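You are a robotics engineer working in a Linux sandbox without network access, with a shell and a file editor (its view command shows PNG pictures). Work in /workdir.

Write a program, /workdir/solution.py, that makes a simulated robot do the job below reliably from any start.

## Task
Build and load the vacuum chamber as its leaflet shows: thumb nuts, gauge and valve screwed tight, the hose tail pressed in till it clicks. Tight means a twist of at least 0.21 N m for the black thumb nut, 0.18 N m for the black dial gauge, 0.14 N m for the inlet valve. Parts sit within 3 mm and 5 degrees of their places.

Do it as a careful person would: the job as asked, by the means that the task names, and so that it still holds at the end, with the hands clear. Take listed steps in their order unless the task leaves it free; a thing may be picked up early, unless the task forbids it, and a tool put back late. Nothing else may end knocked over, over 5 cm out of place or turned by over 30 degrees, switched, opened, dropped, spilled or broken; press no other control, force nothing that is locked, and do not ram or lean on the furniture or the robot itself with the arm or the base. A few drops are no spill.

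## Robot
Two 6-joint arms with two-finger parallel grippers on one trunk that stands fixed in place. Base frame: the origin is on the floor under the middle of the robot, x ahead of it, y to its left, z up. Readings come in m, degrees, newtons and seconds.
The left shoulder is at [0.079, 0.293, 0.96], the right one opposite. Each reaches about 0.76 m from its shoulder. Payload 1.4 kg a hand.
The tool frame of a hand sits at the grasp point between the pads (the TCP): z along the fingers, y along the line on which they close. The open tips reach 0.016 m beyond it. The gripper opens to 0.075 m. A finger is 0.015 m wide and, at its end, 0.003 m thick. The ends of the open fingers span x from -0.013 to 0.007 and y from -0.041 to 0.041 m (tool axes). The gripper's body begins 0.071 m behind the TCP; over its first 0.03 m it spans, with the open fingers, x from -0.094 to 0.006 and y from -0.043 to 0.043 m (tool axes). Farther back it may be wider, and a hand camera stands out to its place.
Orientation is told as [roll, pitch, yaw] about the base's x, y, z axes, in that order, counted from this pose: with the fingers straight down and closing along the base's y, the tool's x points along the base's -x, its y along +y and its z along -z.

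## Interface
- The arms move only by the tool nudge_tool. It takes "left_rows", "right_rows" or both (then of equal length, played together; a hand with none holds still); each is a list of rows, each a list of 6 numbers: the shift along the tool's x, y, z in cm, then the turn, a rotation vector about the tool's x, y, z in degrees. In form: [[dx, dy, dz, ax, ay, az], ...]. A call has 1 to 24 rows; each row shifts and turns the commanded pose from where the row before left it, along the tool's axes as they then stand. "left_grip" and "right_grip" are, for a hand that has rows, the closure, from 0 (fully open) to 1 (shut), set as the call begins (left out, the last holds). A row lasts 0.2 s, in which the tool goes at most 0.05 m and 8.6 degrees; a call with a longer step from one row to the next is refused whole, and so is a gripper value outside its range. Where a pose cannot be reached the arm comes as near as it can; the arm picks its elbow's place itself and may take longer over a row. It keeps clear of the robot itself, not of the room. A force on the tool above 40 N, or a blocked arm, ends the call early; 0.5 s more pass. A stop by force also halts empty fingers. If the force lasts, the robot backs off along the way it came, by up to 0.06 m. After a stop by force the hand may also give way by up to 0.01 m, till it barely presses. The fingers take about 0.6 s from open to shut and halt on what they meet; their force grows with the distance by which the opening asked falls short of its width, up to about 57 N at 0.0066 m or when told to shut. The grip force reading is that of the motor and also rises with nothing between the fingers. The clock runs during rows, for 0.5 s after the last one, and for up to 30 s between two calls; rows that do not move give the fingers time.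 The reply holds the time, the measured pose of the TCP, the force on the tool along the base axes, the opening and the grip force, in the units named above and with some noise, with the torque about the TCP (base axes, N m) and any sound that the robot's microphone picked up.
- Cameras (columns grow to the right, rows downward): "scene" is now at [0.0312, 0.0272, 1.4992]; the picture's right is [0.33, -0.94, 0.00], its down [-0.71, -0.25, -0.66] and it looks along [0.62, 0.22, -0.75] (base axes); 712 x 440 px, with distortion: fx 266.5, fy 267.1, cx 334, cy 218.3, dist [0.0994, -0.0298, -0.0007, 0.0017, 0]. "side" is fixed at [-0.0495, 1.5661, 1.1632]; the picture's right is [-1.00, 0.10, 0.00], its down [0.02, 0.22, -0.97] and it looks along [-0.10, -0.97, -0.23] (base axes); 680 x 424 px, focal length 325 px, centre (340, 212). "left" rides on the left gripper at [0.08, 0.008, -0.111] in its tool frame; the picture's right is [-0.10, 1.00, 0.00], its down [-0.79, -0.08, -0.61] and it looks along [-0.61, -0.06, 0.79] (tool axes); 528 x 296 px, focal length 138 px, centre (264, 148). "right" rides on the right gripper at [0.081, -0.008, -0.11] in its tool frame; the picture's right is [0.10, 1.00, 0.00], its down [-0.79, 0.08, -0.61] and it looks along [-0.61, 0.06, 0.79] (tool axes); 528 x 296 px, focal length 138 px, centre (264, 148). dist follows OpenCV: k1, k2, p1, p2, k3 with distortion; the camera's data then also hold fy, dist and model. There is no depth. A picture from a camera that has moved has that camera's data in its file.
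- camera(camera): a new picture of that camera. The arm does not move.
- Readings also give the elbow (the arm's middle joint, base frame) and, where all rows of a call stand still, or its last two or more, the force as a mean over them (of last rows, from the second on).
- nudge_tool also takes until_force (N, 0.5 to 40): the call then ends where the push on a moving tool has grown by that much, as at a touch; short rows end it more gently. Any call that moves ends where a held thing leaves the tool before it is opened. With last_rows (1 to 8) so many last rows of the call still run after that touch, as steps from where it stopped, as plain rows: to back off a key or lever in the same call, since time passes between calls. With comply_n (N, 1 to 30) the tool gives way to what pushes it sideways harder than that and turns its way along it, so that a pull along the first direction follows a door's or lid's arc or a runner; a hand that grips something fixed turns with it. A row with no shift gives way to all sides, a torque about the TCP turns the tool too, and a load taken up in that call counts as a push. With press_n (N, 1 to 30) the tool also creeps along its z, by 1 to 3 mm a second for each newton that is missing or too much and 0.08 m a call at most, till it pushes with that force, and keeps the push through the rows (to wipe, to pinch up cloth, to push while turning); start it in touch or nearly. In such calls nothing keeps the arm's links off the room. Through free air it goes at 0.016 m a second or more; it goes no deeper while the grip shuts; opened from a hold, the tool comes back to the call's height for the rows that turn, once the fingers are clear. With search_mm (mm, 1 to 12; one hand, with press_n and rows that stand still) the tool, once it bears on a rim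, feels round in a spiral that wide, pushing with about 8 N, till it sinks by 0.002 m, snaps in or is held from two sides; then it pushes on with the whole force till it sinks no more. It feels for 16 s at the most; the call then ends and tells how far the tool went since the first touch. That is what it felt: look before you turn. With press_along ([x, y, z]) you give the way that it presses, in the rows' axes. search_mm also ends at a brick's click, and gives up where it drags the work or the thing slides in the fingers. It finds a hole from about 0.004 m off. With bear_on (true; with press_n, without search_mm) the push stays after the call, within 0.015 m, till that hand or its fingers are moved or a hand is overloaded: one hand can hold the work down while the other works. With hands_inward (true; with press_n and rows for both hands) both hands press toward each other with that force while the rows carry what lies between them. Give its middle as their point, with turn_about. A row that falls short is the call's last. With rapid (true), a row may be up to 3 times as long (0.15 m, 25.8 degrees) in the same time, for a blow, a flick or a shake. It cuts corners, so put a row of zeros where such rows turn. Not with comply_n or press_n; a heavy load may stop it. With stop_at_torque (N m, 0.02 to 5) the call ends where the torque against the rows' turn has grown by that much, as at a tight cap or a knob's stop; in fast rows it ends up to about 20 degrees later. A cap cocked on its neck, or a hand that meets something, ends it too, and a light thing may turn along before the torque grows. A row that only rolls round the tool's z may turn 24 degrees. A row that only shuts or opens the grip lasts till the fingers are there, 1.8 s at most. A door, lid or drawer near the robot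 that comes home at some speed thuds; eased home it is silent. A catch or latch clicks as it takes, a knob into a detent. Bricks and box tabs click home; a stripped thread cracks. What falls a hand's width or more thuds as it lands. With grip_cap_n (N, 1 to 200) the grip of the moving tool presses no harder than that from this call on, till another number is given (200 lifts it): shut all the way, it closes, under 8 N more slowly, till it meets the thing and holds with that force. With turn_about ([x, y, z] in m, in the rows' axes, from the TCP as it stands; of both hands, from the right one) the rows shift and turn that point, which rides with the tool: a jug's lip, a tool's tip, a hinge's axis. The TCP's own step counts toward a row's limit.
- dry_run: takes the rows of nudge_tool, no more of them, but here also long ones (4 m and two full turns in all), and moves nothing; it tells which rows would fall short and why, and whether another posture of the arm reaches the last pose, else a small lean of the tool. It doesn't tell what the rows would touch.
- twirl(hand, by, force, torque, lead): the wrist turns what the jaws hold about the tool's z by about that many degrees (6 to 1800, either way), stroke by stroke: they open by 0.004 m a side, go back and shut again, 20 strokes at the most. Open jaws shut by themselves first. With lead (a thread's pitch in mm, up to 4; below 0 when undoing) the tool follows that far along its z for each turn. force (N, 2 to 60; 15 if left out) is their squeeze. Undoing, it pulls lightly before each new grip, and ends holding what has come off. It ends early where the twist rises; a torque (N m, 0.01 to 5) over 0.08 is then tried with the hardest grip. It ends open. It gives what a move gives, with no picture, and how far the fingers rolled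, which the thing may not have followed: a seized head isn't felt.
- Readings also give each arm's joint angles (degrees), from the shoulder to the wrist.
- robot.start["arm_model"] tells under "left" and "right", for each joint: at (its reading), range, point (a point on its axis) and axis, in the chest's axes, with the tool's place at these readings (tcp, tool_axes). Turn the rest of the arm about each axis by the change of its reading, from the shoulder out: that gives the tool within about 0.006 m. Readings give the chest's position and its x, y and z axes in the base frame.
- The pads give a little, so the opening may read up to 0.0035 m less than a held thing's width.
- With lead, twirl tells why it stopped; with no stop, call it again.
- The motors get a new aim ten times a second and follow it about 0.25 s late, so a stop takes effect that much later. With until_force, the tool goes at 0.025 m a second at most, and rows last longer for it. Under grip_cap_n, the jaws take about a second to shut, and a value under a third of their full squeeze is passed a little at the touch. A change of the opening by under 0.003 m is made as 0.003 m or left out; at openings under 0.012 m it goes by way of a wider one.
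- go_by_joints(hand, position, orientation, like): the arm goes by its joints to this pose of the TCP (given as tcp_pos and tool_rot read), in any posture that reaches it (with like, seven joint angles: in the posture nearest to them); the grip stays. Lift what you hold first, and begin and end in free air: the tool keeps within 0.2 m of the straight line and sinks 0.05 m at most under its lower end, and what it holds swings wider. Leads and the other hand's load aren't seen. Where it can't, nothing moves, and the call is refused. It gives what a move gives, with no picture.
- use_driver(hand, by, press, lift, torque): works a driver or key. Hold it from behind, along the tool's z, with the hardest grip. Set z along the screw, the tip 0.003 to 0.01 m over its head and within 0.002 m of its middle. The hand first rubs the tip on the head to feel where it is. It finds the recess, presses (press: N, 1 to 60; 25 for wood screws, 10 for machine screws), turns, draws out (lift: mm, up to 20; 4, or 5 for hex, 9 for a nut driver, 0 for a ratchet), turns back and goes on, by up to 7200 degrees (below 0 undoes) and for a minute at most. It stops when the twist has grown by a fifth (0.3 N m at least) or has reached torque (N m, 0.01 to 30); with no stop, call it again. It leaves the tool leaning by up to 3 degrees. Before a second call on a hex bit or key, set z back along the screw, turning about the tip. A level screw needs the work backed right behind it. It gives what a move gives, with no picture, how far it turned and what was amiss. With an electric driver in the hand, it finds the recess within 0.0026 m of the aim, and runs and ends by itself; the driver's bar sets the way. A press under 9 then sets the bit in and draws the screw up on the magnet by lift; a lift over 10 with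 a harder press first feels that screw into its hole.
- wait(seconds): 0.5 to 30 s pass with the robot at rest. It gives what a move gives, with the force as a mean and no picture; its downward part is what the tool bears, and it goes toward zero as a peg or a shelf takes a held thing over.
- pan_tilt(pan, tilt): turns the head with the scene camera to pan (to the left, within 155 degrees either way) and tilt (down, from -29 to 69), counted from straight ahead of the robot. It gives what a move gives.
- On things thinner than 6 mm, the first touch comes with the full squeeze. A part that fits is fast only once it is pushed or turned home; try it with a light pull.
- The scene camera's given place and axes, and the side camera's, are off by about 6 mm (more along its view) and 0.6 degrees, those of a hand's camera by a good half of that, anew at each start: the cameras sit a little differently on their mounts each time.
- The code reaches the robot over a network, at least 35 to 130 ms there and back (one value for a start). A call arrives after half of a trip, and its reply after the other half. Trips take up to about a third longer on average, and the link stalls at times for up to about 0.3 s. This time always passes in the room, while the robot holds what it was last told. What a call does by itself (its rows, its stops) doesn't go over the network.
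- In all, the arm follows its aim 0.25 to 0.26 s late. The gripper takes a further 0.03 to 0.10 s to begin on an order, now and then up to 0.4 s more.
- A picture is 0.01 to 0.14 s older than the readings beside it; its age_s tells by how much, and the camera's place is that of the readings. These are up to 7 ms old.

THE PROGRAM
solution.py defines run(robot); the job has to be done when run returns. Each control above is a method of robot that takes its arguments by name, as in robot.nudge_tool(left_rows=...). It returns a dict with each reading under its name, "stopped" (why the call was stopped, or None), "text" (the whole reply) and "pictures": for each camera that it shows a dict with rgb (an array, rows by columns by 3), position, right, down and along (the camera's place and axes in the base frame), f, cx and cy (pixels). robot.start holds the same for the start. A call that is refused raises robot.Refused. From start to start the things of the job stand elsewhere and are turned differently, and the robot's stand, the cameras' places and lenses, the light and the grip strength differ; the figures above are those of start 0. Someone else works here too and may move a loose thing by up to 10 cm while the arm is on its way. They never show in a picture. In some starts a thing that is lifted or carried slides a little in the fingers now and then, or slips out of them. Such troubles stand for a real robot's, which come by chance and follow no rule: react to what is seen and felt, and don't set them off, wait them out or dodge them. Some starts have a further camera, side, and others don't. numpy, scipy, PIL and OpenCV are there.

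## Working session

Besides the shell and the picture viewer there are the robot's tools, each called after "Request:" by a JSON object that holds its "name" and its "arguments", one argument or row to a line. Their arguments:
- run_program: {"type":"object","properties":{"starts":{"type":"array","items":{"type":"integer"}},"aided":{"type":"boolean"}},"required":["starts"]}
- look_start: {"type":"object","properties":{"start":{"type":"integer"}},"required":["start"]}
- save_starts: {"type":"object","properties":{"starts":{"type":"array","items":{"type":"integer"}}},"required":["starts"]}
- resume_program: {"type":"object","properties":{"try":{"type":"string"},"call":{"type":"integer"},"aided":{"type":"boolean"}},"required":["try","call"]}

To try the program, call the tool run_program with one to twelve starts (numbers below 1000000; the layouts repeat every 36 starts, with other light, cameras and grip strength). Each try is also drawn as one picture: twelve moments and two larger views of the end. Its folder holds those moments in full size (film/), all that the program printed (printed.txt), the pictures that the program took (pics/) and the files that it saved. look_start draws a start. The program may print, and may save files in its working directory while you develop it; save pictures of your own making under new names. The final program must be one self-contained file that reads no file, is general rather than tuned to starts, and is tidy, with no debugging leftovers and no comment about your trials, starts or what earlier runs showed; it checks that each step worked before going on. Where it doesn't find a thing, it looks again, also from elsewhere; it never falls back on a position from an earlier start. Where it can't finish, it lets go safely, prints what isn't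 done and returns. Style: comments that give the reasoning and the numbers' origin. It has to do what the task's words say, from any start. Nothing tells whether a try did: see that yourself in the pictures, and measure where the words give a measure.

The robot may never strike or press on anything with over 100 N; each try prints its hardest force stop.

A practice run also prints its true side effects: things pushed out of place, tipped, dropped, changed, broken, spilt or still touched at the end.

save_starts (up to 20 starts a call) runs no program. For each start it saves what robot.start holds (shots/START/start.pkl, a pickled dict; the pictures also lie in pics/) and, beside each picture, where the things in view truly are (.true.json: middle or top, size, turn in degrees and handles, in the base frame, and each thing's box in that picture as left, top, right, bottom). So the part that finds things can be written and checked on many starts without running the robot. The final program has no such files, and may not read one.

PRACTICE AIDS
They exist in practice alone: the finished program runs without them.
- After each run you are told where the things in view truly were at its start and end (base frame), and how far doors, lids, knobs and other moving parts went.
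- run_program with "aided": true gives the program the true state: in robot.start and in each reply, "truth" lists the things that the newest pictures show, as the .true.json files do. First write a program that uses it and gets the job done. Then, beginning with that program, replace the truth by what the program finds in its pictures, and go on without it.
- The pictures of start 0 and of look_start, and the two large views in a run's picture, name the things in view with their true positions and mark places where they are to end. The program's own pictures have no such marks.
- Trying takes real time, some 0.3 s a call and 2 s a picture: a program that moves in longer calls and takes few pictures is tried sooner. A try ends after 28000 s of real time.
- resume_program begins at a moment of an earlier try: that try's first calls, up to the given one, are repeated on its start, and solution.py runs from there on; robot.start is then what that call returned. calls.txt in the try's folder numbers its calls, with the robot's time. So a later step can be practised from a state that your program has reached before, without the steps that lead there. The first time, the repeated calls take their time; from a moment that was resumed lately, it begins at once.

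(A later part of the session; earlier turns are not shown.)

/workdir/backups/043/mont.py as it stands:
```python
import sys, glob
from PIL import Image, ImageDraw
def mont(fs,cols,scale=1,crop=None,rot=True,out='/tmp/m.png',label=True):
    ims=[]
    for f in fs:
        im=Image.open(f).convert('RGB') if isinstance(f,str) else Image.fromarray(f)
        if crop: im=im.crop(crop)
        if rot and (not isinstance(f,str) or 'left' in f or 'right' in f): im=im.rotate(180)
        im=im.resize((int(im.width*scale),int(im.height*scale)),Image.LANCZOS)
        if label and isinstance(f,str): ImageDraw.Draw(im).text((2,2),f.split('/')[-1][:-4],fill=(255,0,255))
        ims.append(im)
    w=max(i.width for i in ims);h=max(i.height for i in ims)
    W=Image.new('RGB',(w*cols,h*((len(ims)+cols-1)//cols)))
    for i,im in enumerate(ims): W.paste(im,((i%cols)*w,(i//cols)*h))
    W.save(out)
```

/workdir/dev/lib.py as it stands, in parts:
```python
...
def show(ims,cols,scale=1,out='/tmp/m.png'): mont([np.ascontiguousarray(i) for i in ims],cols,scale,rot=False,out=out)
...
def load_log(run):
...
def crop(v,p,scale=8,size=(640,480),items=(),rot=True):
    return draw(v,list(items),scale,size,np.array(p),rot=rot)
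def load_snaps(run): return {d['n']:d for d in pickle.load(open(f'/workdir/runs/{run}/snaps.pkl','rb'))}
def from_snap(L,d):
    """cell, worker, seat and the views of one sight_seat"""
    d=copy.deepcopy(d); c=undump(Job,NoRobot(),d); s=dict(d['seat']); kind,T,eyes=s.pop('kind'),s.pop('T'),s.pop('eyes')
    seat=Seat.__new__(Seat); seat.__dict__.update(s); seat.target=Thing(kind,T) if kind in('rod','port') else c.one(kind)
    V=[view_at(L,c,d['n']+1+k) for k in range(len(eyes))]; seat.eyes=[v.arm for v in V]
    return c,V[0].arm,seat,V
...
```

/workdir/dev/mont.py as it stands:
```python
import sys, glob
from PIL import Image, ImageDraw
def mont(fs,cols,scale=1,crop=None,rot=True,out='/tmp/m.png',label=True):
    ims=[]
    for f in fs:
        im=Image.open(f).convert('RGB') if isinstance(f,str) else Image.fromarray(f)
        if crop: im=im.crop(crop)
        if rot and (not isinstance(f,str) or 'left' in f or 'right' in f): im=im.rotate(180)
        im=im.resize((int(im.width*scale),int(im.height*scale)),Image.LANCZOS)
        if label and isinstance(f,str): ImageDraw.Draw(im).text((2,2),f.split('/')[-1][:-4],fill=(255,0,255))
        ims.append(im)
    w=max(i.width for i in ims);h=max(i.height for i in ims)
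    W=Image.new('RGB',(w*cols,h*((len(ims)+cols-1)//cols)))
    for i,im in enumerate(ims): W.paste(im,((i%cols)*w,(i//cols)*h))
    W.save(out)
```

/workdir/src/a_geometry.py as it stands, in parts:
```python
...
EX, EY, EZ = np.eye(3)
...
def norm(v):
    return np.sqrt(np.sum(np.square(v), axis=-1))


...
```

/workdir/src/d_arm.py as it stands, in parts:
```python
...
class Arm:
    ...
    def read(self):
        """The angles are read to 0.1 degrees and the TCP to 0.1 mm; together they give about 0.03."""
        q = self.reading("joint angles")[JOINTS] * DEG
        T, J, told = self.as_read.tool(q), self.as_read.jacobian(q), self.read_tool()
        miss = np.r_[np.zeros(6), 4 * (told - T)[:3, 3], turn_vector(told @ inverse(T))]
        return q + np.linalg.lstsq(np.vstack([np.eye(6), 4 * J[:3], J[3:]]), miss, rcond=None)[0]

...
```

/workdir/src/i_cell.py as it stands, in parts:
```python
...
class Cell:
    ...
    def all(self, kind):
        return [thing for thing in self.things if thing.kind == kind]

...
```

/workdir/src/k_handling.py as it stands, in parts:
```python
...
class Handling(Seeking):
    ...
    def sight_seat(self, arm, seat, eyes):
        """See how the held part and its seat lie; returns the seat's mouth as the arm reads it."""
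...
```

View /tmp/m.png

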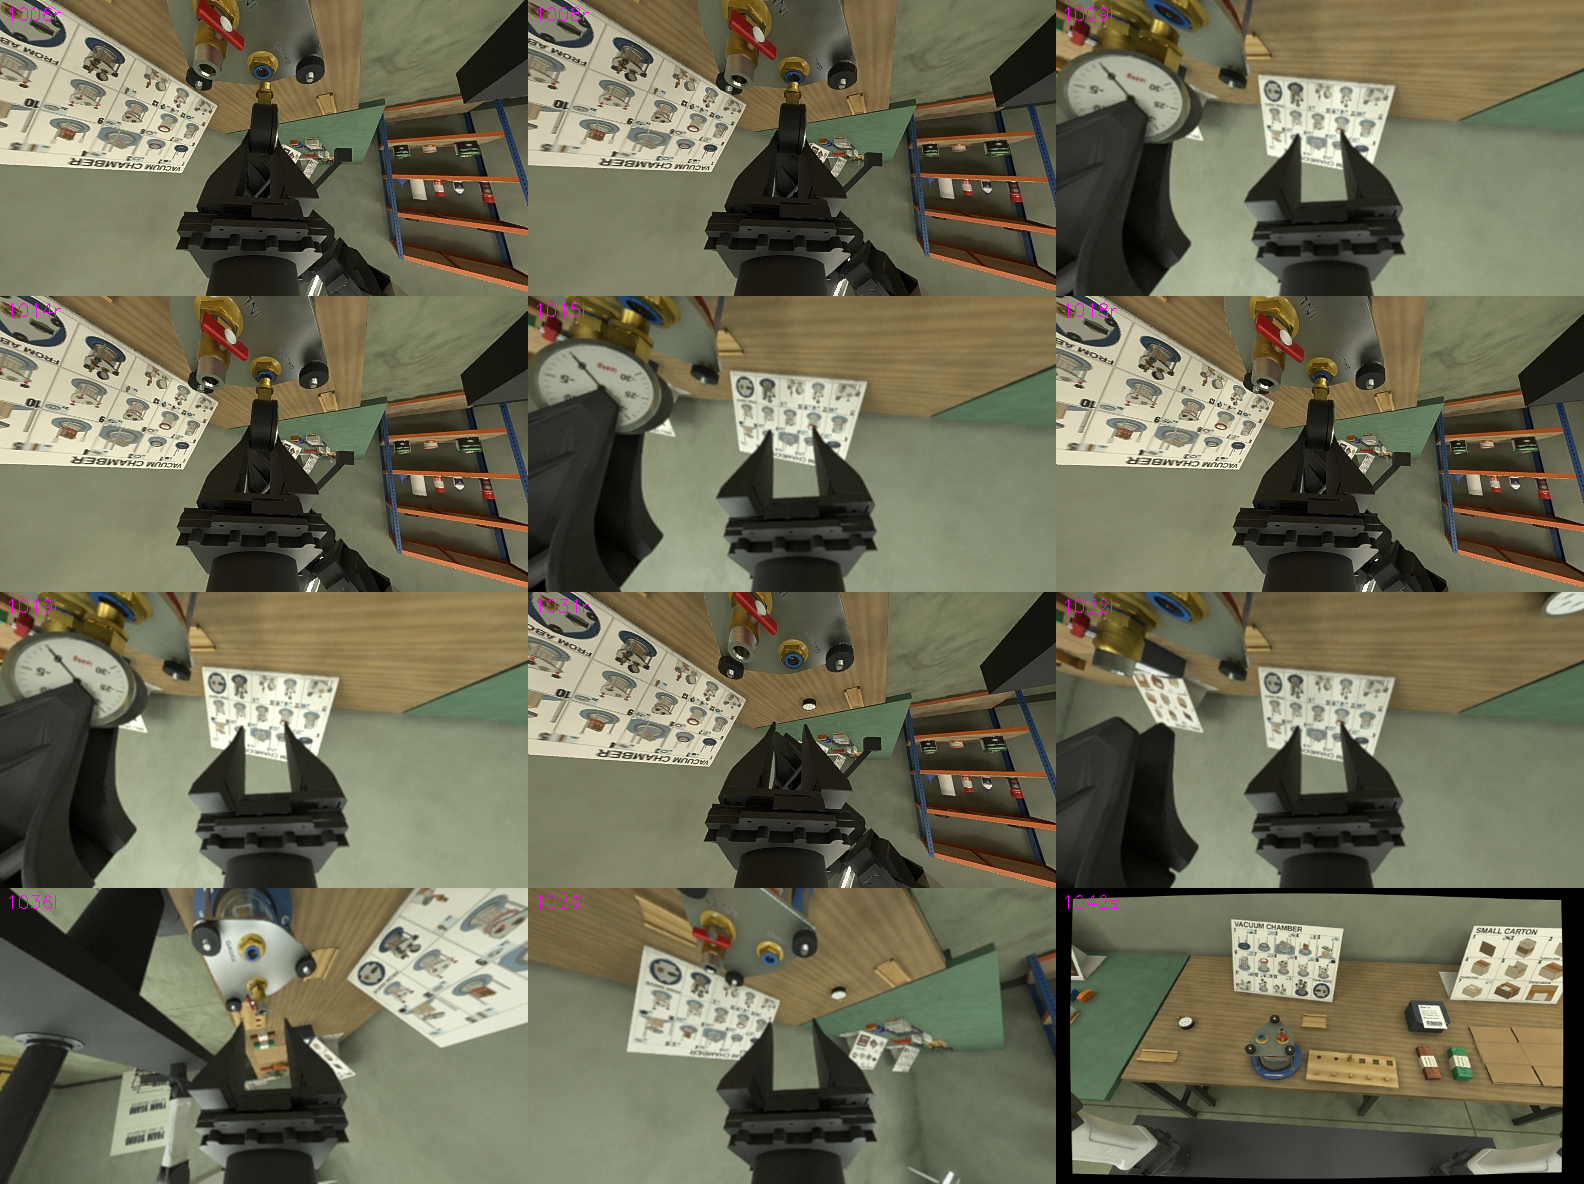

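```bash
cd /workdir && cat > /tmp/t8.py <<'EOF'
import glob,re,sys
for kind in sys.argv[1:]:
  print('==',kind)
  for f in sorted(glob.glob('/workdir/runs/04[2356]*/notes.txt')):
    t=open(f).read(); 
    for m in re.finditer(rf'CHECKPOINT over {kind}(.*?)(CHECKPOINT (done|failed)|$)',t,re.S):
        s=m[1]; U=re.findall(r'under (\S+) at \[.*?\] \[(.*?)\]',s); D=re.findall(r'down \[(.*?)\] \[(.*?)\]',s); S=re.findall(r'SITS \D+ \[(.*?)\] \[.*?\] (\S+)',s); A=re.findall(r'askew (\S+)',s); tg=re.findall(r'target \[.*?\] (\S+)',s)
        r=lambda x:','.join(f'{float(v):.1f}' for v in x.split())
        print(f.split('/')[3][1:3],f.split('/')[3][9:],'under',[u[0] for u in U],U and r(U[-1][1]),'askew',A[-1:],'down',[r(d[0]) for d in D],'sits',[(r(a),b) for a,b in S],'tg',tg[-1:], 'THUD'*('thud' in s))
EOF
python /tmp/t8.py gauge valve | tr -d "'" | cut -c1-170; grep -h "inspected \(gauge\|valve\)" runs/04[0-5]*/notes.txt runs/03*/notes.txt runs/046_start33/notes.txt | cut -c1-130 | head -20
```

```text
== gauge
42 36 under [5.62] -0.2,-0.2 askew [0.23] down [0.9,-1.4,-1.4] sits [(0.3,0.2,-0.7, 0.74)] tg [0.00] 
42 38 under [3.95] 0.3,-0.7 askew [0.43] down [1.3,-0.0,2.8, 0.2,0.1,-0.1] sits [(0.5,0.4,-0.7, 0.72)] tg [0.75] 
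42 40 under [1.21, 5.81] -0.5,-0.8 askew [1.50] down [-1.0,-2.4,-3.0] sits [(-0.8,-0.2,0.4, 0.59)] tg [0.00] 
42 49 under [4.19] -0.3,-0.5 askew [1.20] down [-1.1,-1.1,-3.1] sits [(0.0,0.2,-1.0, 0.74)] tg [0.70] 
42 57 under [0.93, 4.72] -0.2,-0.5 askew [1.87] down [-0.7,-1.3,-2.2] sits [(0.5,-1.3,-0.4, 0.64)] tg [0.00] 
42 59 under [6.37] -1.1,0.6 askew [0.48] down [-0.6,-2.2,-1.2] sits [(-0.2,0.2,-0.7, 0.82)] tg [0.41] 
43 74 under [5.43] 0.0,-1.0 askew [1.39] down [-1.0,-1.1,-3.2] sits [(0.3,-0.3,-0.7, 0.72)] tg [0.77] 
43 77 under [4.07] -1.6,-1.8 askew [0.77] down [-0.7,-1.2,-2.4] sits [(-0.4,0.4,-0.0, 0.84)] tg [0.00] 
43 80 under [5.30] -0.4,-0.4 askew [1.34] down [-0.5,-1.3,-2.9] sits [(0.5,0.0,-0.7, 0.72)] tg [0.00] 
43 81 under [4.58] -0.2,-0.9 askew [0.61] down [-0.1,0.4,-1.2] sits [(0.0,0.3,-0.2, 0.79)] tg [0.59] 
43 82 under [4.13] 0.2,0.9 askew [1.67] down [0.5,0.8,-0.4] sits [(-0.8,0.8,0.0, 0.69)] tg [0.00] 
43 83 under [4.70] -0.8,-0.9 askew [2.26] down [-0.0,1.3,-1.0] sits [(-0.7,0.6,0.1, 0.87)] tg [0.00] 
43 84 under [5.17] -0.6,-0.3 askew [0.72] down [-0.8,-0.6,-3.1] sits [(-0.5,0.3,-0.4, 0.68)] tg [0.00] 
43 87 under [4.64] -0.2,0.1 askew [0.26] down [0.7,0.6,-1.0] sits [(0.4,0.2,-0.5, 0.74)] tg [0.86] 
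43 92 under [6.83] 0.4,-0.7 askew [1.32] down [-0.9,-1.1,-2.7] sits [(1.0,0.1,0.5, 0.79)] tg [0.00] 
45 76 under [7.45] -0.7,-0.7 askew [0.81] down [-0.5,1.6,-0.8] sits [(-0.4,0.6,-0.0, 0.83)] tg [0.00] 
45 78 under [4.73] -1.5,0.2 askew [0.93] down [0.2,-0.3,-2.5] sits [(0.5,0.4,-0.4, 0.71)] tg [0.00] 
45 79 under [4.95] -0.7,0.1 askew [0.61] down [-0.2,-0.6,-2.9] sits [(0.1,0.6,-0.6, 0.66)] tg [0.00] 
45 85 under [4.87] 0.1,-0.9 askew [1.74] down [-1.5,0.3,-3.5] sits [(-0.0,-0.1,-0.7, 0.66)] tg [0.71] 
45 86 under [5.93] -0.7,-0.3 askew [0.98] down [-1.8,1.7,-3.5] sits [(0.2,-0.3,-0.5, 0.79)] tg [0.00] 
45 88 under [4.92] -0.5,0.5 askew [1.31] down [-0.6,-1.1,-3.0] sits [(-0.0,0.8,-0.2, 0.73)] tg [0.57] 
45 89 under [0.53, 1.33, 6.65] 0.9,0.2 askew [1.97] down [-1.2,-2.0,-2.1] sits [(0.3,0.1,-0.6, 0.68)] tg [0.00] 
45 90 under [1.79, 1.32, 1.91, 5.84] 1.8,1.4 askew [0.41] down [1.0,2.2,0.1] sits [(-0.0,0.3,-0.6, 0.68)] tg [0.00] 
45 95 under [0.76, 4.73] -0.1,-1.1 askew [0.18] down [-0.9,-0.7,-0.9] sits [(-0.5,0.1,-0.2, 0.79)] tg [0.48] 
46 24 under [4.80] -0.2,-0.5 askew [0.59] down [0.9,-1.3,-0.6] sits [(0.2,0.5,-0.3, 0.67)] tg [0.39] 
46 26 under [4.77] -1.0,0.5 askew [1.19] down [-1.0,-0.7,-0.5] sits [(-0.9,-0.4,0.3, 0.78)] tg [0.00] 
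46 27 under [4.31] -1.0,-0.3 askew [0.16] down [0.4,-0.9,-0.7] sits [(-0.0,0.6,-0.5, 0.75)] tg [0.70] 
46 28 under [6.51] -0.0,1.9 askew [1.40] down [0.8,-0.6,-1.5] sits [(-0.5,0.2,0.1, 0.77)] tg [0.78] 
46 29 under [4.99] -1.1,-0.4 askew [0.11] down [0.1,0.2,-1.5] sits [(-0.1,-0.7,-0.3, 0.74)] tg [0.00] 
46 30 under [7.50] -0.7,-1.3 askew [0.71] down [0.6,-1.5,-0.5] sits [(0.3,-0.6,-0.2, 0.65)] tg [0.00] 
46 31 under [1.03, 3.97] -2.9,-0.2 askew [2.49] down [-2.7,-0.0,1.2] sits [] tg [0.00] THUD
46 32 under [7.88] -0.1,-0.1 askew [0.84] down [1.0,-0.4,-1.2] sits [(-0.1,0.5,-0.2, 0.72)] tg [0.00] 
46 33 under [5.36] -0.4,0.1 askew [1.89] down [-1.6,1.4,-2.6] sits [(0.7,0.5,-0.6, 0.81)] tg [0.00] 
46 34 under [2.25, 5.69] 0.3,0.6 askew [0.20] down [0.8,0.7,0.1] sits [(-1.1,0.6,-0.2, 0.64)] tg [0.00] 
== valve
42 36 under [6.32] -0.1,-0.7 askew [0.74] down [0.2,0.4,-0.4] sits [(-0.0,-0.1,-0.1, 0.73)] tg [0.00] 
42 38 under [5.25] 0.2,-0.7 askew [0.56] down [1.7,-1.3,-0.4] sits [(0.0,-0.2,0.1, 0.76)] tg [0.00] 
42 40 under [4.32] -0.1,-0.8 askew [0.40] down [0.9,0.1,0.3] sits [(0.4,0.7,-0.1, 0.53)] tg [0.00] 
42 49 under [5.13] -0.5,-1.0 askew [0.41] down [-0.7,-0.6,-1.6] sits [(-0.1,-0.5,-0.3, 0.72)] tg [0.00] 
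42 57 under [4.10] -0.3,-0.4 askew [1.59] down [1.0,-1.8,1.0] sits [(-0.1,-0.5,0.0, 0.51)] tg [0.00] 
42 59 under [7.09] -0.6,-1.0 askew [0.15] down [-1.2,-0.1,-0.4] sits [(0.9,0.4,-0.5, 0.58)] tg [0.00] 
43 74 under [4.08] -0.0,-0.4 askew [0.66] down [-0.6,0.1,-2.2] sits [(0.2,0.1,-0.1, 0.67)] tg [1.00] 
43 77 under [5.49] -0.5,-0.6 askew [0.29] down [-0.8,1.3,-0.3] sits [(-0.0,0.1,0.4, 0.77)] tg [0.00] 
43 80 under [4.81] -0.8,0.3 askew [0.05] down [1.7,-1.6,-0.8] sits [(0.3,0.0,-0.2, 0.74)] tg [0.00] 
43 81 under [4.21] -0.3,0.3 askew [1.59] down [-0.0,1.4,-1.6] sits [(0.7,-0.6,0.3, 0.67)] tg [0.32] 
43 82 under [5.18] -0.3,0.5 askew [0.63] down [0.3,-0.2,-0.8] sits [(0.1,0.2,-0.6, 0.77)] tg [0.00] 
43 83 under [4.86] -1.0,-0.3 askew [0.59] down [-0.2,0.2,-0.5] sits [(0.4,0.1,0.1, 0.66)] tg [0.16] 
43 84 under [0.21, 3.95] -0.5,-0.2 askew [0.65] down [-1.5,1.2,-1.4] sits [(0.4,0.4,0.0, 0.81)] tg [0.55] 
43 87 under [5.56] -0.5,0.3 askew [0.52] down [-0.1,-0.8,-0.5] sits [(-0.0,-0.3,0.0, 0.74)] tg [0.00] 
43 92 under [7.71] -1.3,0.6 askew [0.27] down [0.8,-0.8,-0.8] sits [(-0.5,0.2,0.0, 0.74)] tg [0.00] 
45 76 under [4.17] -0.3,-0.8 askew [0.17] down [0.9,0.2,-1.1] sits [(0.1,0.8,-0.7, 0.78)] tg [0.00] 
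45 78 under [4.95] -0.8,-0.0 askew [0.71] down [0.3,-0.8,-1.4] sits [(-0.1,0.1,-0.3, 0.84)] tg [0.00] 
45 79 under [4.94] -0.6,0.2 askew [1.18] down [0.7,-0.3,-0.8] sits [(-0.5,0.1,-0.6, 0.71)] tg [0.00] 
45 85 under [0.40, 4.60] -1.0,-1.3 askew [0.65] down [0.3,0.1,-2.3] sits [(-0.1,0.1,0.4, 0.64)] tg [0.77] 
45 86 under [5.38] -0.7,0.7 askew [0.61] down [0.3,-0.9,-0.5] sits [(-0.2,-0.3,0.3, 0.56)] tg [0.00] 
45 88 under [5.20] -0.4,-0.2 askew [0.28] down [0.8,-1.3,-0.4] sits [(0.1,0.1,0.2, 0.66)] tg [0.00] 
45 89 under [4.62] -1.0,0.1 askew [0.29] down [0.4,-0.9,-1.0] sits [(-0.1,-0.2,0.1, 0.74)] tg [0.00] 
45 90 under [4.64] -0.1,0.9 askew [0.62] down [-0.8,-0.8,-1.5] sits [(-0.1,-0.5,0.2, 0.69)] tg [0.00] 
45 95 under [7.73] -0.8,-0.1 askew [0.16] down [0.5,-1.0,-1.3] sits [(-0.2,-0.2,-0.4, 0.70)] tg [0.00] 
46 24 under [4.58] 0.0,-0.6 askew [0.56] down [1.4,-0.3,0.1] sits [(0.6,0.6,-0.6, 0.77)] tg [0.00] 
46 26 under [5.20] -0.7,0.1 askew [0.52] down [0.3,-0.6,-0.8] sits [(-0.0,-0.5,-0.3, 0.74)] tg [0.59] 
46 27 under [4.28] -0.8,0.0 askew [1.16] down [-0.8,-0.7,-2.0] sits [(0.0,-0.1,-0.0, 0.77)] tg [0.72] 
46 28 under [4.36] -0.3,-0.6 askew [0.27] down [0.1,-1.1,1.4] sits [(0.1,0.0,0.3, 0.66)] tg [0.00] 
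46 29 under [4.62] -0.6,0.3 askew [1.26] down [-0.4,-0.4,-1.7] sits [(-0.3,-0.2,-1.1, 0.67)] tg [0.00] 
46 30 under [4.20] -0.9,-0.7 askew [0.52] down [-0.8,-0.1,-1.6] sits [(-0.2,1.1,-0.8, 0.64)] tg [0.75] 
46 31 under [4.79] -1.1,0.1 askew [1.06] down [0.2,0.8,-0.8] sits [(0.1,-0.1,-0.2, 0.71)] tg [0.00] 
46 32 under [4.57] -0.3,-0.6 askew [1.33] down [0.7,0.6,-0.7] sits [(-0.6,0.1,0.4, 0.62)] tg [0.00] 
46 33 under [4.06] -0.2,0.7 askew [0.77] down [-0.6,-1.1,-0.9] sits [(0.1,-0.5,0.1, 0.71)] tg [0.66] 
46 34 under [4.25] -0.1,-0.3 askew [0.79] down [0.1,0.5,-0.7] sits [(-0.2,0.0,-0.0, 0.79)] tg [0.00] 
1250   inspected gauge [512.21 -56.95 758.56] 0.74 [509.7 -55.6 761. ] yaw -81.5 tilt 0.4
1087   inspected valve [ 398.03 -209.11  758.45] 0.78 [ 401.5 -215.8  778.8] yaw -108.8 tilt 97.0
1115   inspected valve [ 380.93 -214.04  758.45] 1.00 [ 412.  -224.3  769.2] yaw -106.5 tilt 60.1
 991   inspected gauge [453.18  30.75 877.26] 0.80 [452.2  27.3 889.7] yaw 163.0 tilt 0.7
```

```bash
cd /workdir && cat > /tmp/t7.py <<'EOF'
exec(open('/workdir/dev/lib.py').read())
run='046_start31'; L=load_log(run); S=load_snaps(run); ims=[]
for n in [n for n in S if 1004<=n<=1020]:
    c,arm,seat,V=from_snap(L,S[n]); it=iter(V); c.look=lambda a:next(it); corr=[]
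    _a=c.anchored; c.anchored=lambda v,m:(corr.append(_a(v,m)),corr[-1])[1]
    c.sight_seat(arm,seat,seat.eyes); T=corr[0]@arm.part; ring=min(c.all('ring'),key=lambda r:norm(r.T[:3,3]-T[:3,3]))
    for v in (V*2)[:2]: ims.append(crop(v,T[:3,3]+.012*EZ,7 if v.arm is arm else 4,(500,620),[(arm.held.solids,T),(ring.solids,ring.T)]))
show(ims[2::2]+ims[3::2],3)
EOF
rm -f /tmp/m.png; sed -i "s/seat=Seat.__new__(Seat); seat.__dict__.update(s);/seat=Seat.__new__(Seat); seat.__dict__.update(s,passes=None);/" dev/lib.py; python /tmp/t7.py | grep held
```

```text
    held [ 0.13  0.16 -2.08] [-0.25 -0.23 -0.29] 0.83 0.50 0.71 22.40
    held [ 0.24 -0.04 -1.33] [ 0.03 -2.59 -0.28] 0.64 0.45 0.83 22.40
    held [-0.23  0.01  0.11] [0.06 0.11 0.06] 0.67 0.60 0.79 22.40
    held [ 0.24  0.07 -0.  ] [-0.16  0.25  0.07] 0.62 0.65 0.83 22.40
```

View /tmp/m.png

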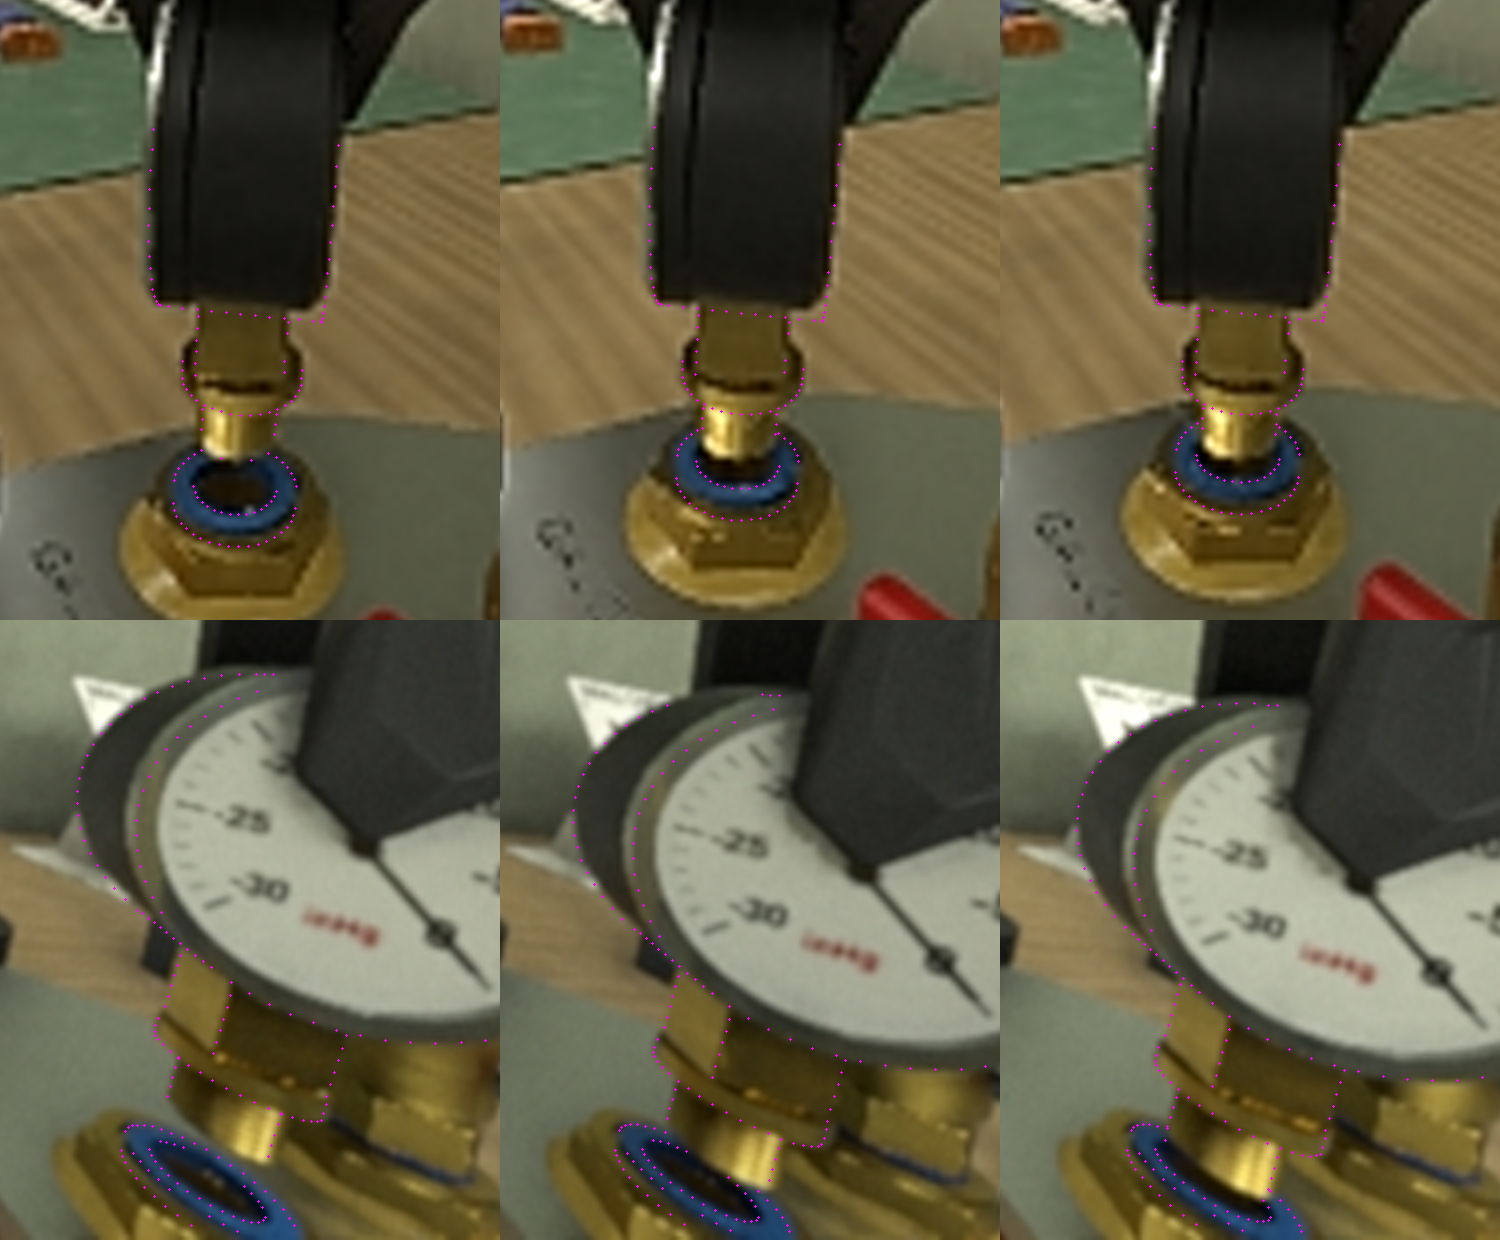

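```bash
cd /workdir && cat src/h_planning.py src/j_grips.py; python /tmp/t8.py tail | tr -d "'" | cut -c1-120 | awk '{print $1,$2,$0}' | grep -o "down \[.*\] sits" | tr '\n' ' ' | sed 's/down//g;s/sits//g'
```

```text
# ---------------------------------------------------------------------------
# Keeping clear. An arm is a cloud of balls (x, y, z, radius); the robot itself keeps
# clear only of its own body.
# ---------------------------------------------------------------------------

def finger_balls():
    """One finger with its pad at y = 0: a wedge, narrow at the tip. Rows: z, back edge's x, thickness."""
    balls = []
    for z, back, thick in ((14, -6, 3), (10.5, -9.5, 3.4), (6, -13.5, 4), (0, -19, 4.8), (-8, -26, 6), (-17, -34, 9),
                           (-28, -45, 14), (-42, -60, 20), (-57, -94, 26)):
        r = thick / 2
        count = int((FINGER_FRONT - back - thick) / max(1.7 * r, 4)) + 2
        balls += [(x, r, z, r) for x in np.linspace(back + r, FINGER_FRONT - r, count)]
    return np.array(balls)


FINGER_BALLS = finger_balls()


def hand_balls(sign, opening):
    fingers = FINGER_BALLS + [0, opening / MM / 2, 0, 0]
    plate = [(x, y, -80, 14) for x in np.linspace(-82, -6, 5) for y in (-31, -10.5, 10.5, 31)]
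    motor = [(-44, 0, z, 31) for z in (-110, -135, -160, -185)] + [(-82, 0, -102, 14)]
    camera = [(x, sign * x / 10, -120, 7) for x in range(-10, 75, 10)] + [(87, 8.5 * sign, -119, 17)]
    return np.vstack([fingers, fingers * [1, -1, 1, 1], plate, motor, camera]) * MM


def arm_balls(arm, q, opening):
    """Middles (..., n, 3) and radii for joint angles q: the links, the hand, then what it holds."""
    T, points, axes = arm.chain.frames(q)
    hand = hand_balls(arm.chain.sign, opening)
    if arm.held:
        hand = np.vstack([hand, np.insert(apply(arm.in_hand, arm.held.corners), 3, 0, axis=1)])
    shoulder, elbow, knuckle, wrist = (points[..., k, :] for k in (1, 2, 3, 4))
    out = arm.chain.sign * axes[..., 4, :]
    links = [wrist + 0.06 * out, knuckle + 0.04 * out] + [
        a + share * (b - a) for a, b in ((knuckle, elbow), (elbow, shoulder)) for share in (0, 0.2, 0.4, 0.6)]
    middles = np.concatenate([np.stack(links, -2),
                              hand[:, :3] @ np.swapaxes(T[..., :3, :3], -1, -2) + T[..., None, :3, 3]], -2)
    return middles, np.r_[np.full(len(links), 0.045), hand[:, 3]]


LINK_BALLS = 10
TRUNK = [box((-100, 172), (-440, 440), (770, 880)), Round(50, (865, 1600))]  # with the margin that the robot keeps


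class Space:
    """What one arm has to keep clear of: the table, the trunk, the things, and the other arm in some postures."""

    def __init__(self, arm, things, other=None, postures=None):
        self.arm, self.things, self.other = arm, list(things) + [Thing("trunk", np.eye(4), TRUNK)], None
        if other:
            middles, radii = arm_balls(other, np.array([other.q] if postures is None else postures), other.opening)
            kept = (radii > 4 * MM) | (np.arange(len(radii)) % 4 == 0)
            self.other = middles[:, kept].reshape(-1, 3), np.tile(radii[kept], len(middles))

    def gaps(self, q, opening, far=0.03):
        """Each ball's gap to the nearest obstacle, up to `far`."""
        if len(q) > 30 and q.ndim == 2:  # by halves, to spare memory
            return np.vstack([self.gaps(half, opening, far) for half in np.array_split(q, 2)])
        middles, radii = arm_balls(self.arm, q, opening)
        points, radii = middles.reshape(-1, 3), np.broadcast_to(radii, middles.shape[:-1]).ravel()
        gap = np.minimum(points[:, 2] - TABLE - radii, far)
        for thing in self.things:
            reach = apply(thing.T, thing.corners)
            near = np.all((points > reach.min(0) - (far + radii)[:, None])
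                          & (points < reach.max(0) + (far + radii)[:, None]), 1)
            if near.any():
                gap[near] = np.minimum(gap[near], thing.distance(points[near], far + radii[near]) - radii[near])
        if self.other:
            near = (((radii > 4 * MM) | (np.arange(len(radii)) % middles.shape[-2] % 4 == 0))
                    & np.all((points > self.other[0].min(0) - 0.15) & (points < self.other[0].max(0) + 0.15), 1))
            # The robot's own guard bends a move that brings the arms within a few centimetres.
            between = (cdist(points[near], self.other[0]) - self.other[1]).min(1) - radii[near] - 0.025
            gap[near] = np.minimum(gap[near], between)
        return gap.reshape(middles.shape[:-1])

    def clearance(self, q, opening):
        return self.gaps(q, opening).min(-1)

    def crowding(self, q, opening):
        """0 with room all round; grows as the links, the fingertips or the rest of the hand come near things."""
        hand = hand_balls(self.arm.chain.sign, opening)
        back = np.r_[np.full(LINK_BALLS, 0.3), norm(hand[:, [0, 2]] - [0, 0.015])]
        gaps = self.gaps(q, opening)[..., :len(back)]
        share = np.clip(gaps / np.minimum(2 * MM + 0.11 * back, 0.025), 0.01, 1)
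        return sum(1 / share[..., (back >= low) & (back < high)].min(-1) - 1
                   for low, high in ((0, 0.02), (0.02, 0.06), (0.06, 0.29), (0.29, 1)))

    def leg(self, a, b):
        count = int(np.abs((b - a) * [0.6, 0.6, 0.5, 0.3, 0.2, 0.15]).sum() / 0.015) + 2
        return np.linspace(a, b, count)

    def route(self, start, goal, opening, margin, least_x):
        """Joint angles from start to goal with `margin` all round; near its ends, with what these have."""
        ends = self.chain_points(np.array([start, goal]))
        at_ends = self.gaps(np.array([start, goal]), opening) - 1.5 * MM

        def clear(a, b):
            path = self.leg(a, b)
            points = self.chain_points(path)
            gone = norm(points[:, None] - ends).max(-1)
            wanted = np.minimum((at_ends + 0.15 * gone[..., None]).min(1), margin)
            return points[:, 0, 0].min() > min(least_x, *ends[:, 0, 0]) - 0.02 and np.all(self.gaps(path, opening) >= wanted)

        def taut(corners):
            for _ in range(24):  # cut corners, so that a load is carried no higher than it has to be
                k, (back, on) = random.integers(1, len(corners) - 1), random.uniform(0.15, 1, 2)
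                cut = [corners[k] + share * (corners[k + way] - corners[k]) for way, share in ((-1, back), (1, on))]
                if clear(*cut):
                    corners[k:k + 1] = cut
            return np.vstack([self.leg(a, b) for a, b in zip(corners, corners[1:])])

        if clear(start, goal):
            return self.leg(start, goal)
        random = np.random.default_rng(0)
        trees = [[start]], [[goal]]
        for attempt in range(240):
            tree, other = trees[attempt % 2], trees[1 - attempt % 2]
            branch = tree[0] if attempt < 40 else tree[random.integers(len(tree))]
            via = self.higher(branch[-1], other[0][0], random)
            if via is not None and clear(branch[-1], via):
                tree.append(branch + [via])
                for far_branch in sorted(other, key=lambda b: len(b) + norm(b[-1] - via))[:4]:
                    if clear(via, far_branch[-1]):
                        return taut((tree[-1] + far_branch[::-1])[::1 - 2 * (attempt % 2)])
        return None

    def chain_points(self, q):
        T = self.arm.chain.tool(q)
        return np.stack([T[..., :3, 3], T[..., :3, :3] @ np.array([0.087, 0, -0.119]) + T[..., :3, 3]], -2)

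    def higher(self, q, toward, random):
        """A random posture above q; the hand tips outward where it has to, to get that high."""
        chain = self.arm.chain
        if random.random() < 0.4:
            q = q + random.uniform(0, 0.6) * (toward - q) + random.normal(0, 8 * DEG, 6)
        T = chain.tool(q)
        out = unit((T[:3, 3] - chain.root) * [1, 1, 0])
        by = random.uniform(0.03, 0.2) * (EZ + np.r_[random.normal(0, 0.25, 2), 0] * (random.random() < 0.5))
        by -= random.uniform(0, 0.12) * out * (random.random() < 0.3)
        for tip in np.arange(0, 50, 10) * DEG:
            via = chain.solve(pose(turn(tip * np.cross(out, EZ)) @ T[:3, :3], T[:3, 3] + by))
            if self.arm.room(via) > 2 * DEG:
                return via
        return None


# ---------------------------------------------------------------------------
# Grips. The fingers close level on an upright part; the hand may lean about that line,
# which lengthens its reach. About 20 degrees suits the slant of the fingertips best.
# ---------------------------------------------------------------------------

PAD = np.array([(x, 0, z) for z in np.arange(-15, 16.1, 0.5) for x in np.arange(-9, 6.1, 0.5)
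                if x > -6 - 1.1 * (16 - z)]) * MM
LEANS = np.array([0, 6, 12, 18, 24, 30, 36, 42, 47, 52]) * DEG
BOTH_WAYS = (0, 180)

# kind: [(where on the part, directions of closing, width there, height of the fingertips and of the
#         top of the faces they grip, how much worse this grip is than the best)], in mm and degrees
PINCHES = {
    "base": [(45 * np.array([np.cos(a * DEG), np.sin(a * DEG)]), (a, a + 180), 2.6, 14.5, 25.6, 0)
             for a in range(0, 360, 10)],
    "black gasket": [((54.2, 0), BOTH_WAYS, 11.3, tip, 4, cost) for tip, cost in ((-1.5, 0), (0.9, 3))],
    "red gasket": [((53.3, 0), BOTH_WAYS, 13, 2, 10, 0)],
    "tube": [((51.4, 0), BOTH_WAYS, 5.2, 88, 110, 0)],
    "cradle": [((x, 0), (90,), 30, 10, 20, (x / 20) ** 2) for x in (-31, -20, 0, 20, 31)] + [
        ((x, 0), (0,), 2.4, 15.5, 20, 5) for x in (-36.3, 36.3)],
    "blank": [((0, 0), (0,), 20, 58, 80, 0), ((0, 0), (0,), 20, 66, 80, 1)],
    "sinker": [((0, 0), (90,), 30, 3, 12, 0)] + [((0, 0), range(0, 180, 15), 13, 14, 24, 1)],
    "lid": [(at, range(30, 360, 60), 26, 8, 16, 0) for at in PORTS.values()],
    "washer": [((0, 0), (0,), 22, -3.5, 2, 0), ((0, 0), (0,), 22, 0.9, 2.9, 8)],
    "nut": [((0, 0), (0,), 30, 3, 15, 0)],
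    "ring": [((0, 0), (0,), 20, -1.5, 3, 0), ((0, 0), (0,), 20, 0.9, 3.9, 8)],
    "valve": [((0, 0), range(0, 360, 20), 19, 31.5, 43.7, 0)],
    "gauge": [((0, 0), (90, 270), 22, 40, 62, 0)],
    "tail": [((0, 0), (0,), 8, 13.5, 30, 0)],
}
# Further pinches for a part that has toppled: (middle, line of closing, width)
GIRTHS = {"blank": [((0, 0, z), EX, 20) for z in (12, 40)], "gauge": [((0, 0, 42), EX, 52)],
          "cradle": [((x, 0, 10), EZ, 20) for x in (12, 32)],
          "sinker": [((22, y, 6), EZ, 12) for y in (-9, 9)] + [((28, 0, 6), EY, 30), ((0, 0, 23), EX, 13)],
          "nut": [((0, 0, 7.7), EZ, 15.4)], "valve": [((0, 0, 16.3), EZ, 54.7)],
          "tail": [((0, 0, 11), EZ, 44), ((0, 0, 4.8), EX, 14.8)]}
SIDE_ROOM, SEAT_ROOM = 8 * MM, 4 * MM  # between each open finger and the part: to take it, and to let it go
STEEPEST_PINCH = 0.65  # sine of its line's slope; any steeper, one finger is under the part


class Grip:
    """The tool's pose T in a part's axes, with the pads' touching part centred on `at`."""

    def __init__(self, at, across, lean, width, tip, top, cost=0.0):
        R = hand_axes(across - np.pi / 2, lean)
        pad = PAD @ R.T
        height = tip * MM - pad[:, 2].min()
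        touching = pad[pad[:, 2] + height < top * MM].mean(0)
        self.T = pose(R, np.r_[np.array(at) * MM - touching[:2], height])
        self.lean, self.width, self.tip = lean, width * MM, tip * MM
        self.span = self.width  # what the fingers have to pass on their way down
        self.cost, self.rough = cost + abs(lean - 20 * DEG) / (30 * DEG), False


def grips_for(kind):
    leans = [*LEANS, 60 * DEG, 68 * DEG] if kind == "tube" else LEANS  # on a lower part, the camera would meet the table
    return [Grip(at, across * DEG, lean, *rest) for at, directions, *rest in PINCHES[kind]
            for across in directions for lean in leans]


def toppled_grips(thing, T):
    """Grips on a part that lies at T, along those of its pinches that are not too steep.

    Taken with the hand leaned far back, it comes upright as the hand leans forward.
    """
    pinches = [(np.r_[at, (tip + top) / 2], turn(across * DEG * EZ)[:, 0], width, cost)
               for at, directions, width, tip, top, cost in PINCHES[thing.kind] for across in directions if across < 180]
    grips, seen = [], set()
    for U, (at, line, width, cost), way in itertools.product(
            thing.alike(T), pinches + [(*girth, 2) for girth in GIRTHS.get(thing.kind, [])], (1, -1)):
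        line, side = way * U[:3, :3] @ line, unit(np.cross(EZ, way * U[:3, :3] @ line))
        frame = pose(np.column_stack([line, side, np.cross(line, side)]), apply(U, np.array(at) * MM))
        if abs(line[2]) < (STEEPEST_PINCH if thing.symmetry else 0.1) and frame.round(3).tobytes() not in seen:
            seen.add(frame.round(3).tobytes())
            for lean, depth in itertools.product([*-LEANS[1:8], *LEANS], (3, 7)):
                grip = Grip((0, 0), 0, lean, width, -depth, depth, cost + 2 / depth + 3 * abs(line[2]))
                grip.T, grip.rough = inverse(T) @ frame @ grip.T, True
                grip.span += round(2 * abs(line[2])) * 14 * MM
                grips.append(grip)
    return grips


def upright_ways(arm, poses, rise):
    """Joint angles (..., 5, 6) along the straight way up from tool poses."""
    poses = np.repeat(poses[..., None, :, :], 5, -3)
    poses[..., 2, 3] += rise * np.array([0, 0.2, 0.45, 0.7, 1])
    return arm.chain.solve(poses)


def way_costs(space, poses, rise, opening):
    """How poor each tool pose is, with the way up from it: inf if it is unreachable or in something."""
    q = upright_ways(space.arm, poses, rise)
    room = space.arm.room(q).min(-1)
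    costs = np.full(room.shape, np.inf)
    able = np.argwhere((room > 1.5 * DEG) & (np.abs(poses[..., 2, 1]) < STEEPEST_PINCH))
    for first in range(0, len(able), 100):
        some = tuple(able[first:first + 100].T)
        # Leaned farther than it ever has to for reach, the hand is hard to steer.
        lean = np.arctan2(-poses[some][:, 2, 0], -poses[some][:, 2, 2])
        crowding = space.crowding(q[some], opening).max(-1) + (np.maximum(lean - LEANS[-1], 0) / (8 * DEG)) ** 2
        # The wrist's sideways joint is best near its middle: there its small steps move the tip level.
        sideways = (q[some][:, 0, 4] - 90 * DEG) / (35 * DEG)
        stretched = np.maximum(52 * DEG - q[some][:, 0, 2], 0) / (14 * DEG)  # a nearly straight elbow creeps
        costs[some] = np.where(crowding < 12, crowding + 8 * DEG / room[some] + sideways ** 2 + stretched ** 2, np.inf)
    return costs


def overhangs(things):
    """The room under the fitted lid: a hand can't come down into it."""
    rim = SHAPES["lid"][0][0].corners / MM
    return [Thing("overhang", t.T, [Prism(rim, (-130, 0))]) for t in things if t.kind == "lid" and t.fitted]


class Plan:
    """Which arm takes a part with which grip, and the part's pose at each end."""

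    def __init__(self, cost, arm=None, grip=None, poses=None):
        self.cost, self.arm, self.grip, self.poses = cost, arm, grip, poses


def best_plan(arms, thing, ends, grips=None):
    """`ends` are (the poses that the part may have there, rise, room beside the fingers, things around)."""
    first, best = ends[0][0][0], Plan(np.inf)
    grips = grips or (toppled_grips(thing, first) if toppled(first) else grips_for(thing.kind))
    for arm, span in itertools.product(arms, {grip.span for grip in grips}):
        some = [grip for grip in grips if grip.span == span]
        costs, chosen = np.array([grip.cost for grip in some]), []
        for poses, rise, side_room, things in ends:
            live, tools = costs < best.cost, np.array(poses) @ np.array([grip.T for grip in some])[:, None]
            each = np.full(tools.shape[:2], np.inf)
            each[live] = way_costs(Space(arm, things + overhangs(things)), tools[live], rise, span + 2 * side_room)
            for side, axes in thing.missed * (not chosen):  # after a miss, try the other hand, or turn it by 18 degrees
                each += (side == arm.side) * (1 + 2 * (np.sum(tools[..., :3, :3] * axes, (-2, -1)) > 2.9))
            costs, chosen = costs + each.min(1), chosen + [np.array(poses)[each.argmin(1)]]
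        if costs.min() < best.cost:
            best = Plan(costs.min(), arm, some[costs.argmin()], [poses[costs.argmin()] for poses in chosen])
    return best
 [-0.1,-0.5,-2.3]   [1.0,-1.7,-2.0]   [-0.3,-0.4,-2.2]   [0.4,0.3,-2.4]   [1.1,0.1,-1.3]   [0.4,-0.9,-2.1]   [0.4,-1.2,-2.4]   [-0.3,0.1,-1.6]   [-0.6,-0.1,-2.5]   [0.3,0.8,-4.9]   [0.2,0.8,-2.7]   [-1.2,0.6,-2.6]   [-0.7,0.8,-2.3]   [-1.2,0.1,-5.2]   [0.5,-1.5,-2.7]   [0.6,-0.3,-2.7]   [0.0,-0.9,-2.6]   [-0.3,1.1,-3.0]   [-0.3,-0.3,-1.0]   [-1.2,1.1,-2.5]   [-1.1,-0.4,-2.6]   [-1.2,0.0,-3.3]   [-1.7,0.8,-2.5]   [-0.1,-0.7,-2.6]   [0.1,0.0,-1.7]   [-0.1,-0.6,-2.7]   [-1.1,-0.2,-0.4]   [0.5,-1.3,-0.9]   [0.3,-0.5,-1.8]   [-0.3,0.2,-2.8]   [0.1,0.9,-3.2]   [-0.9,-0.2,-2.0]  
```

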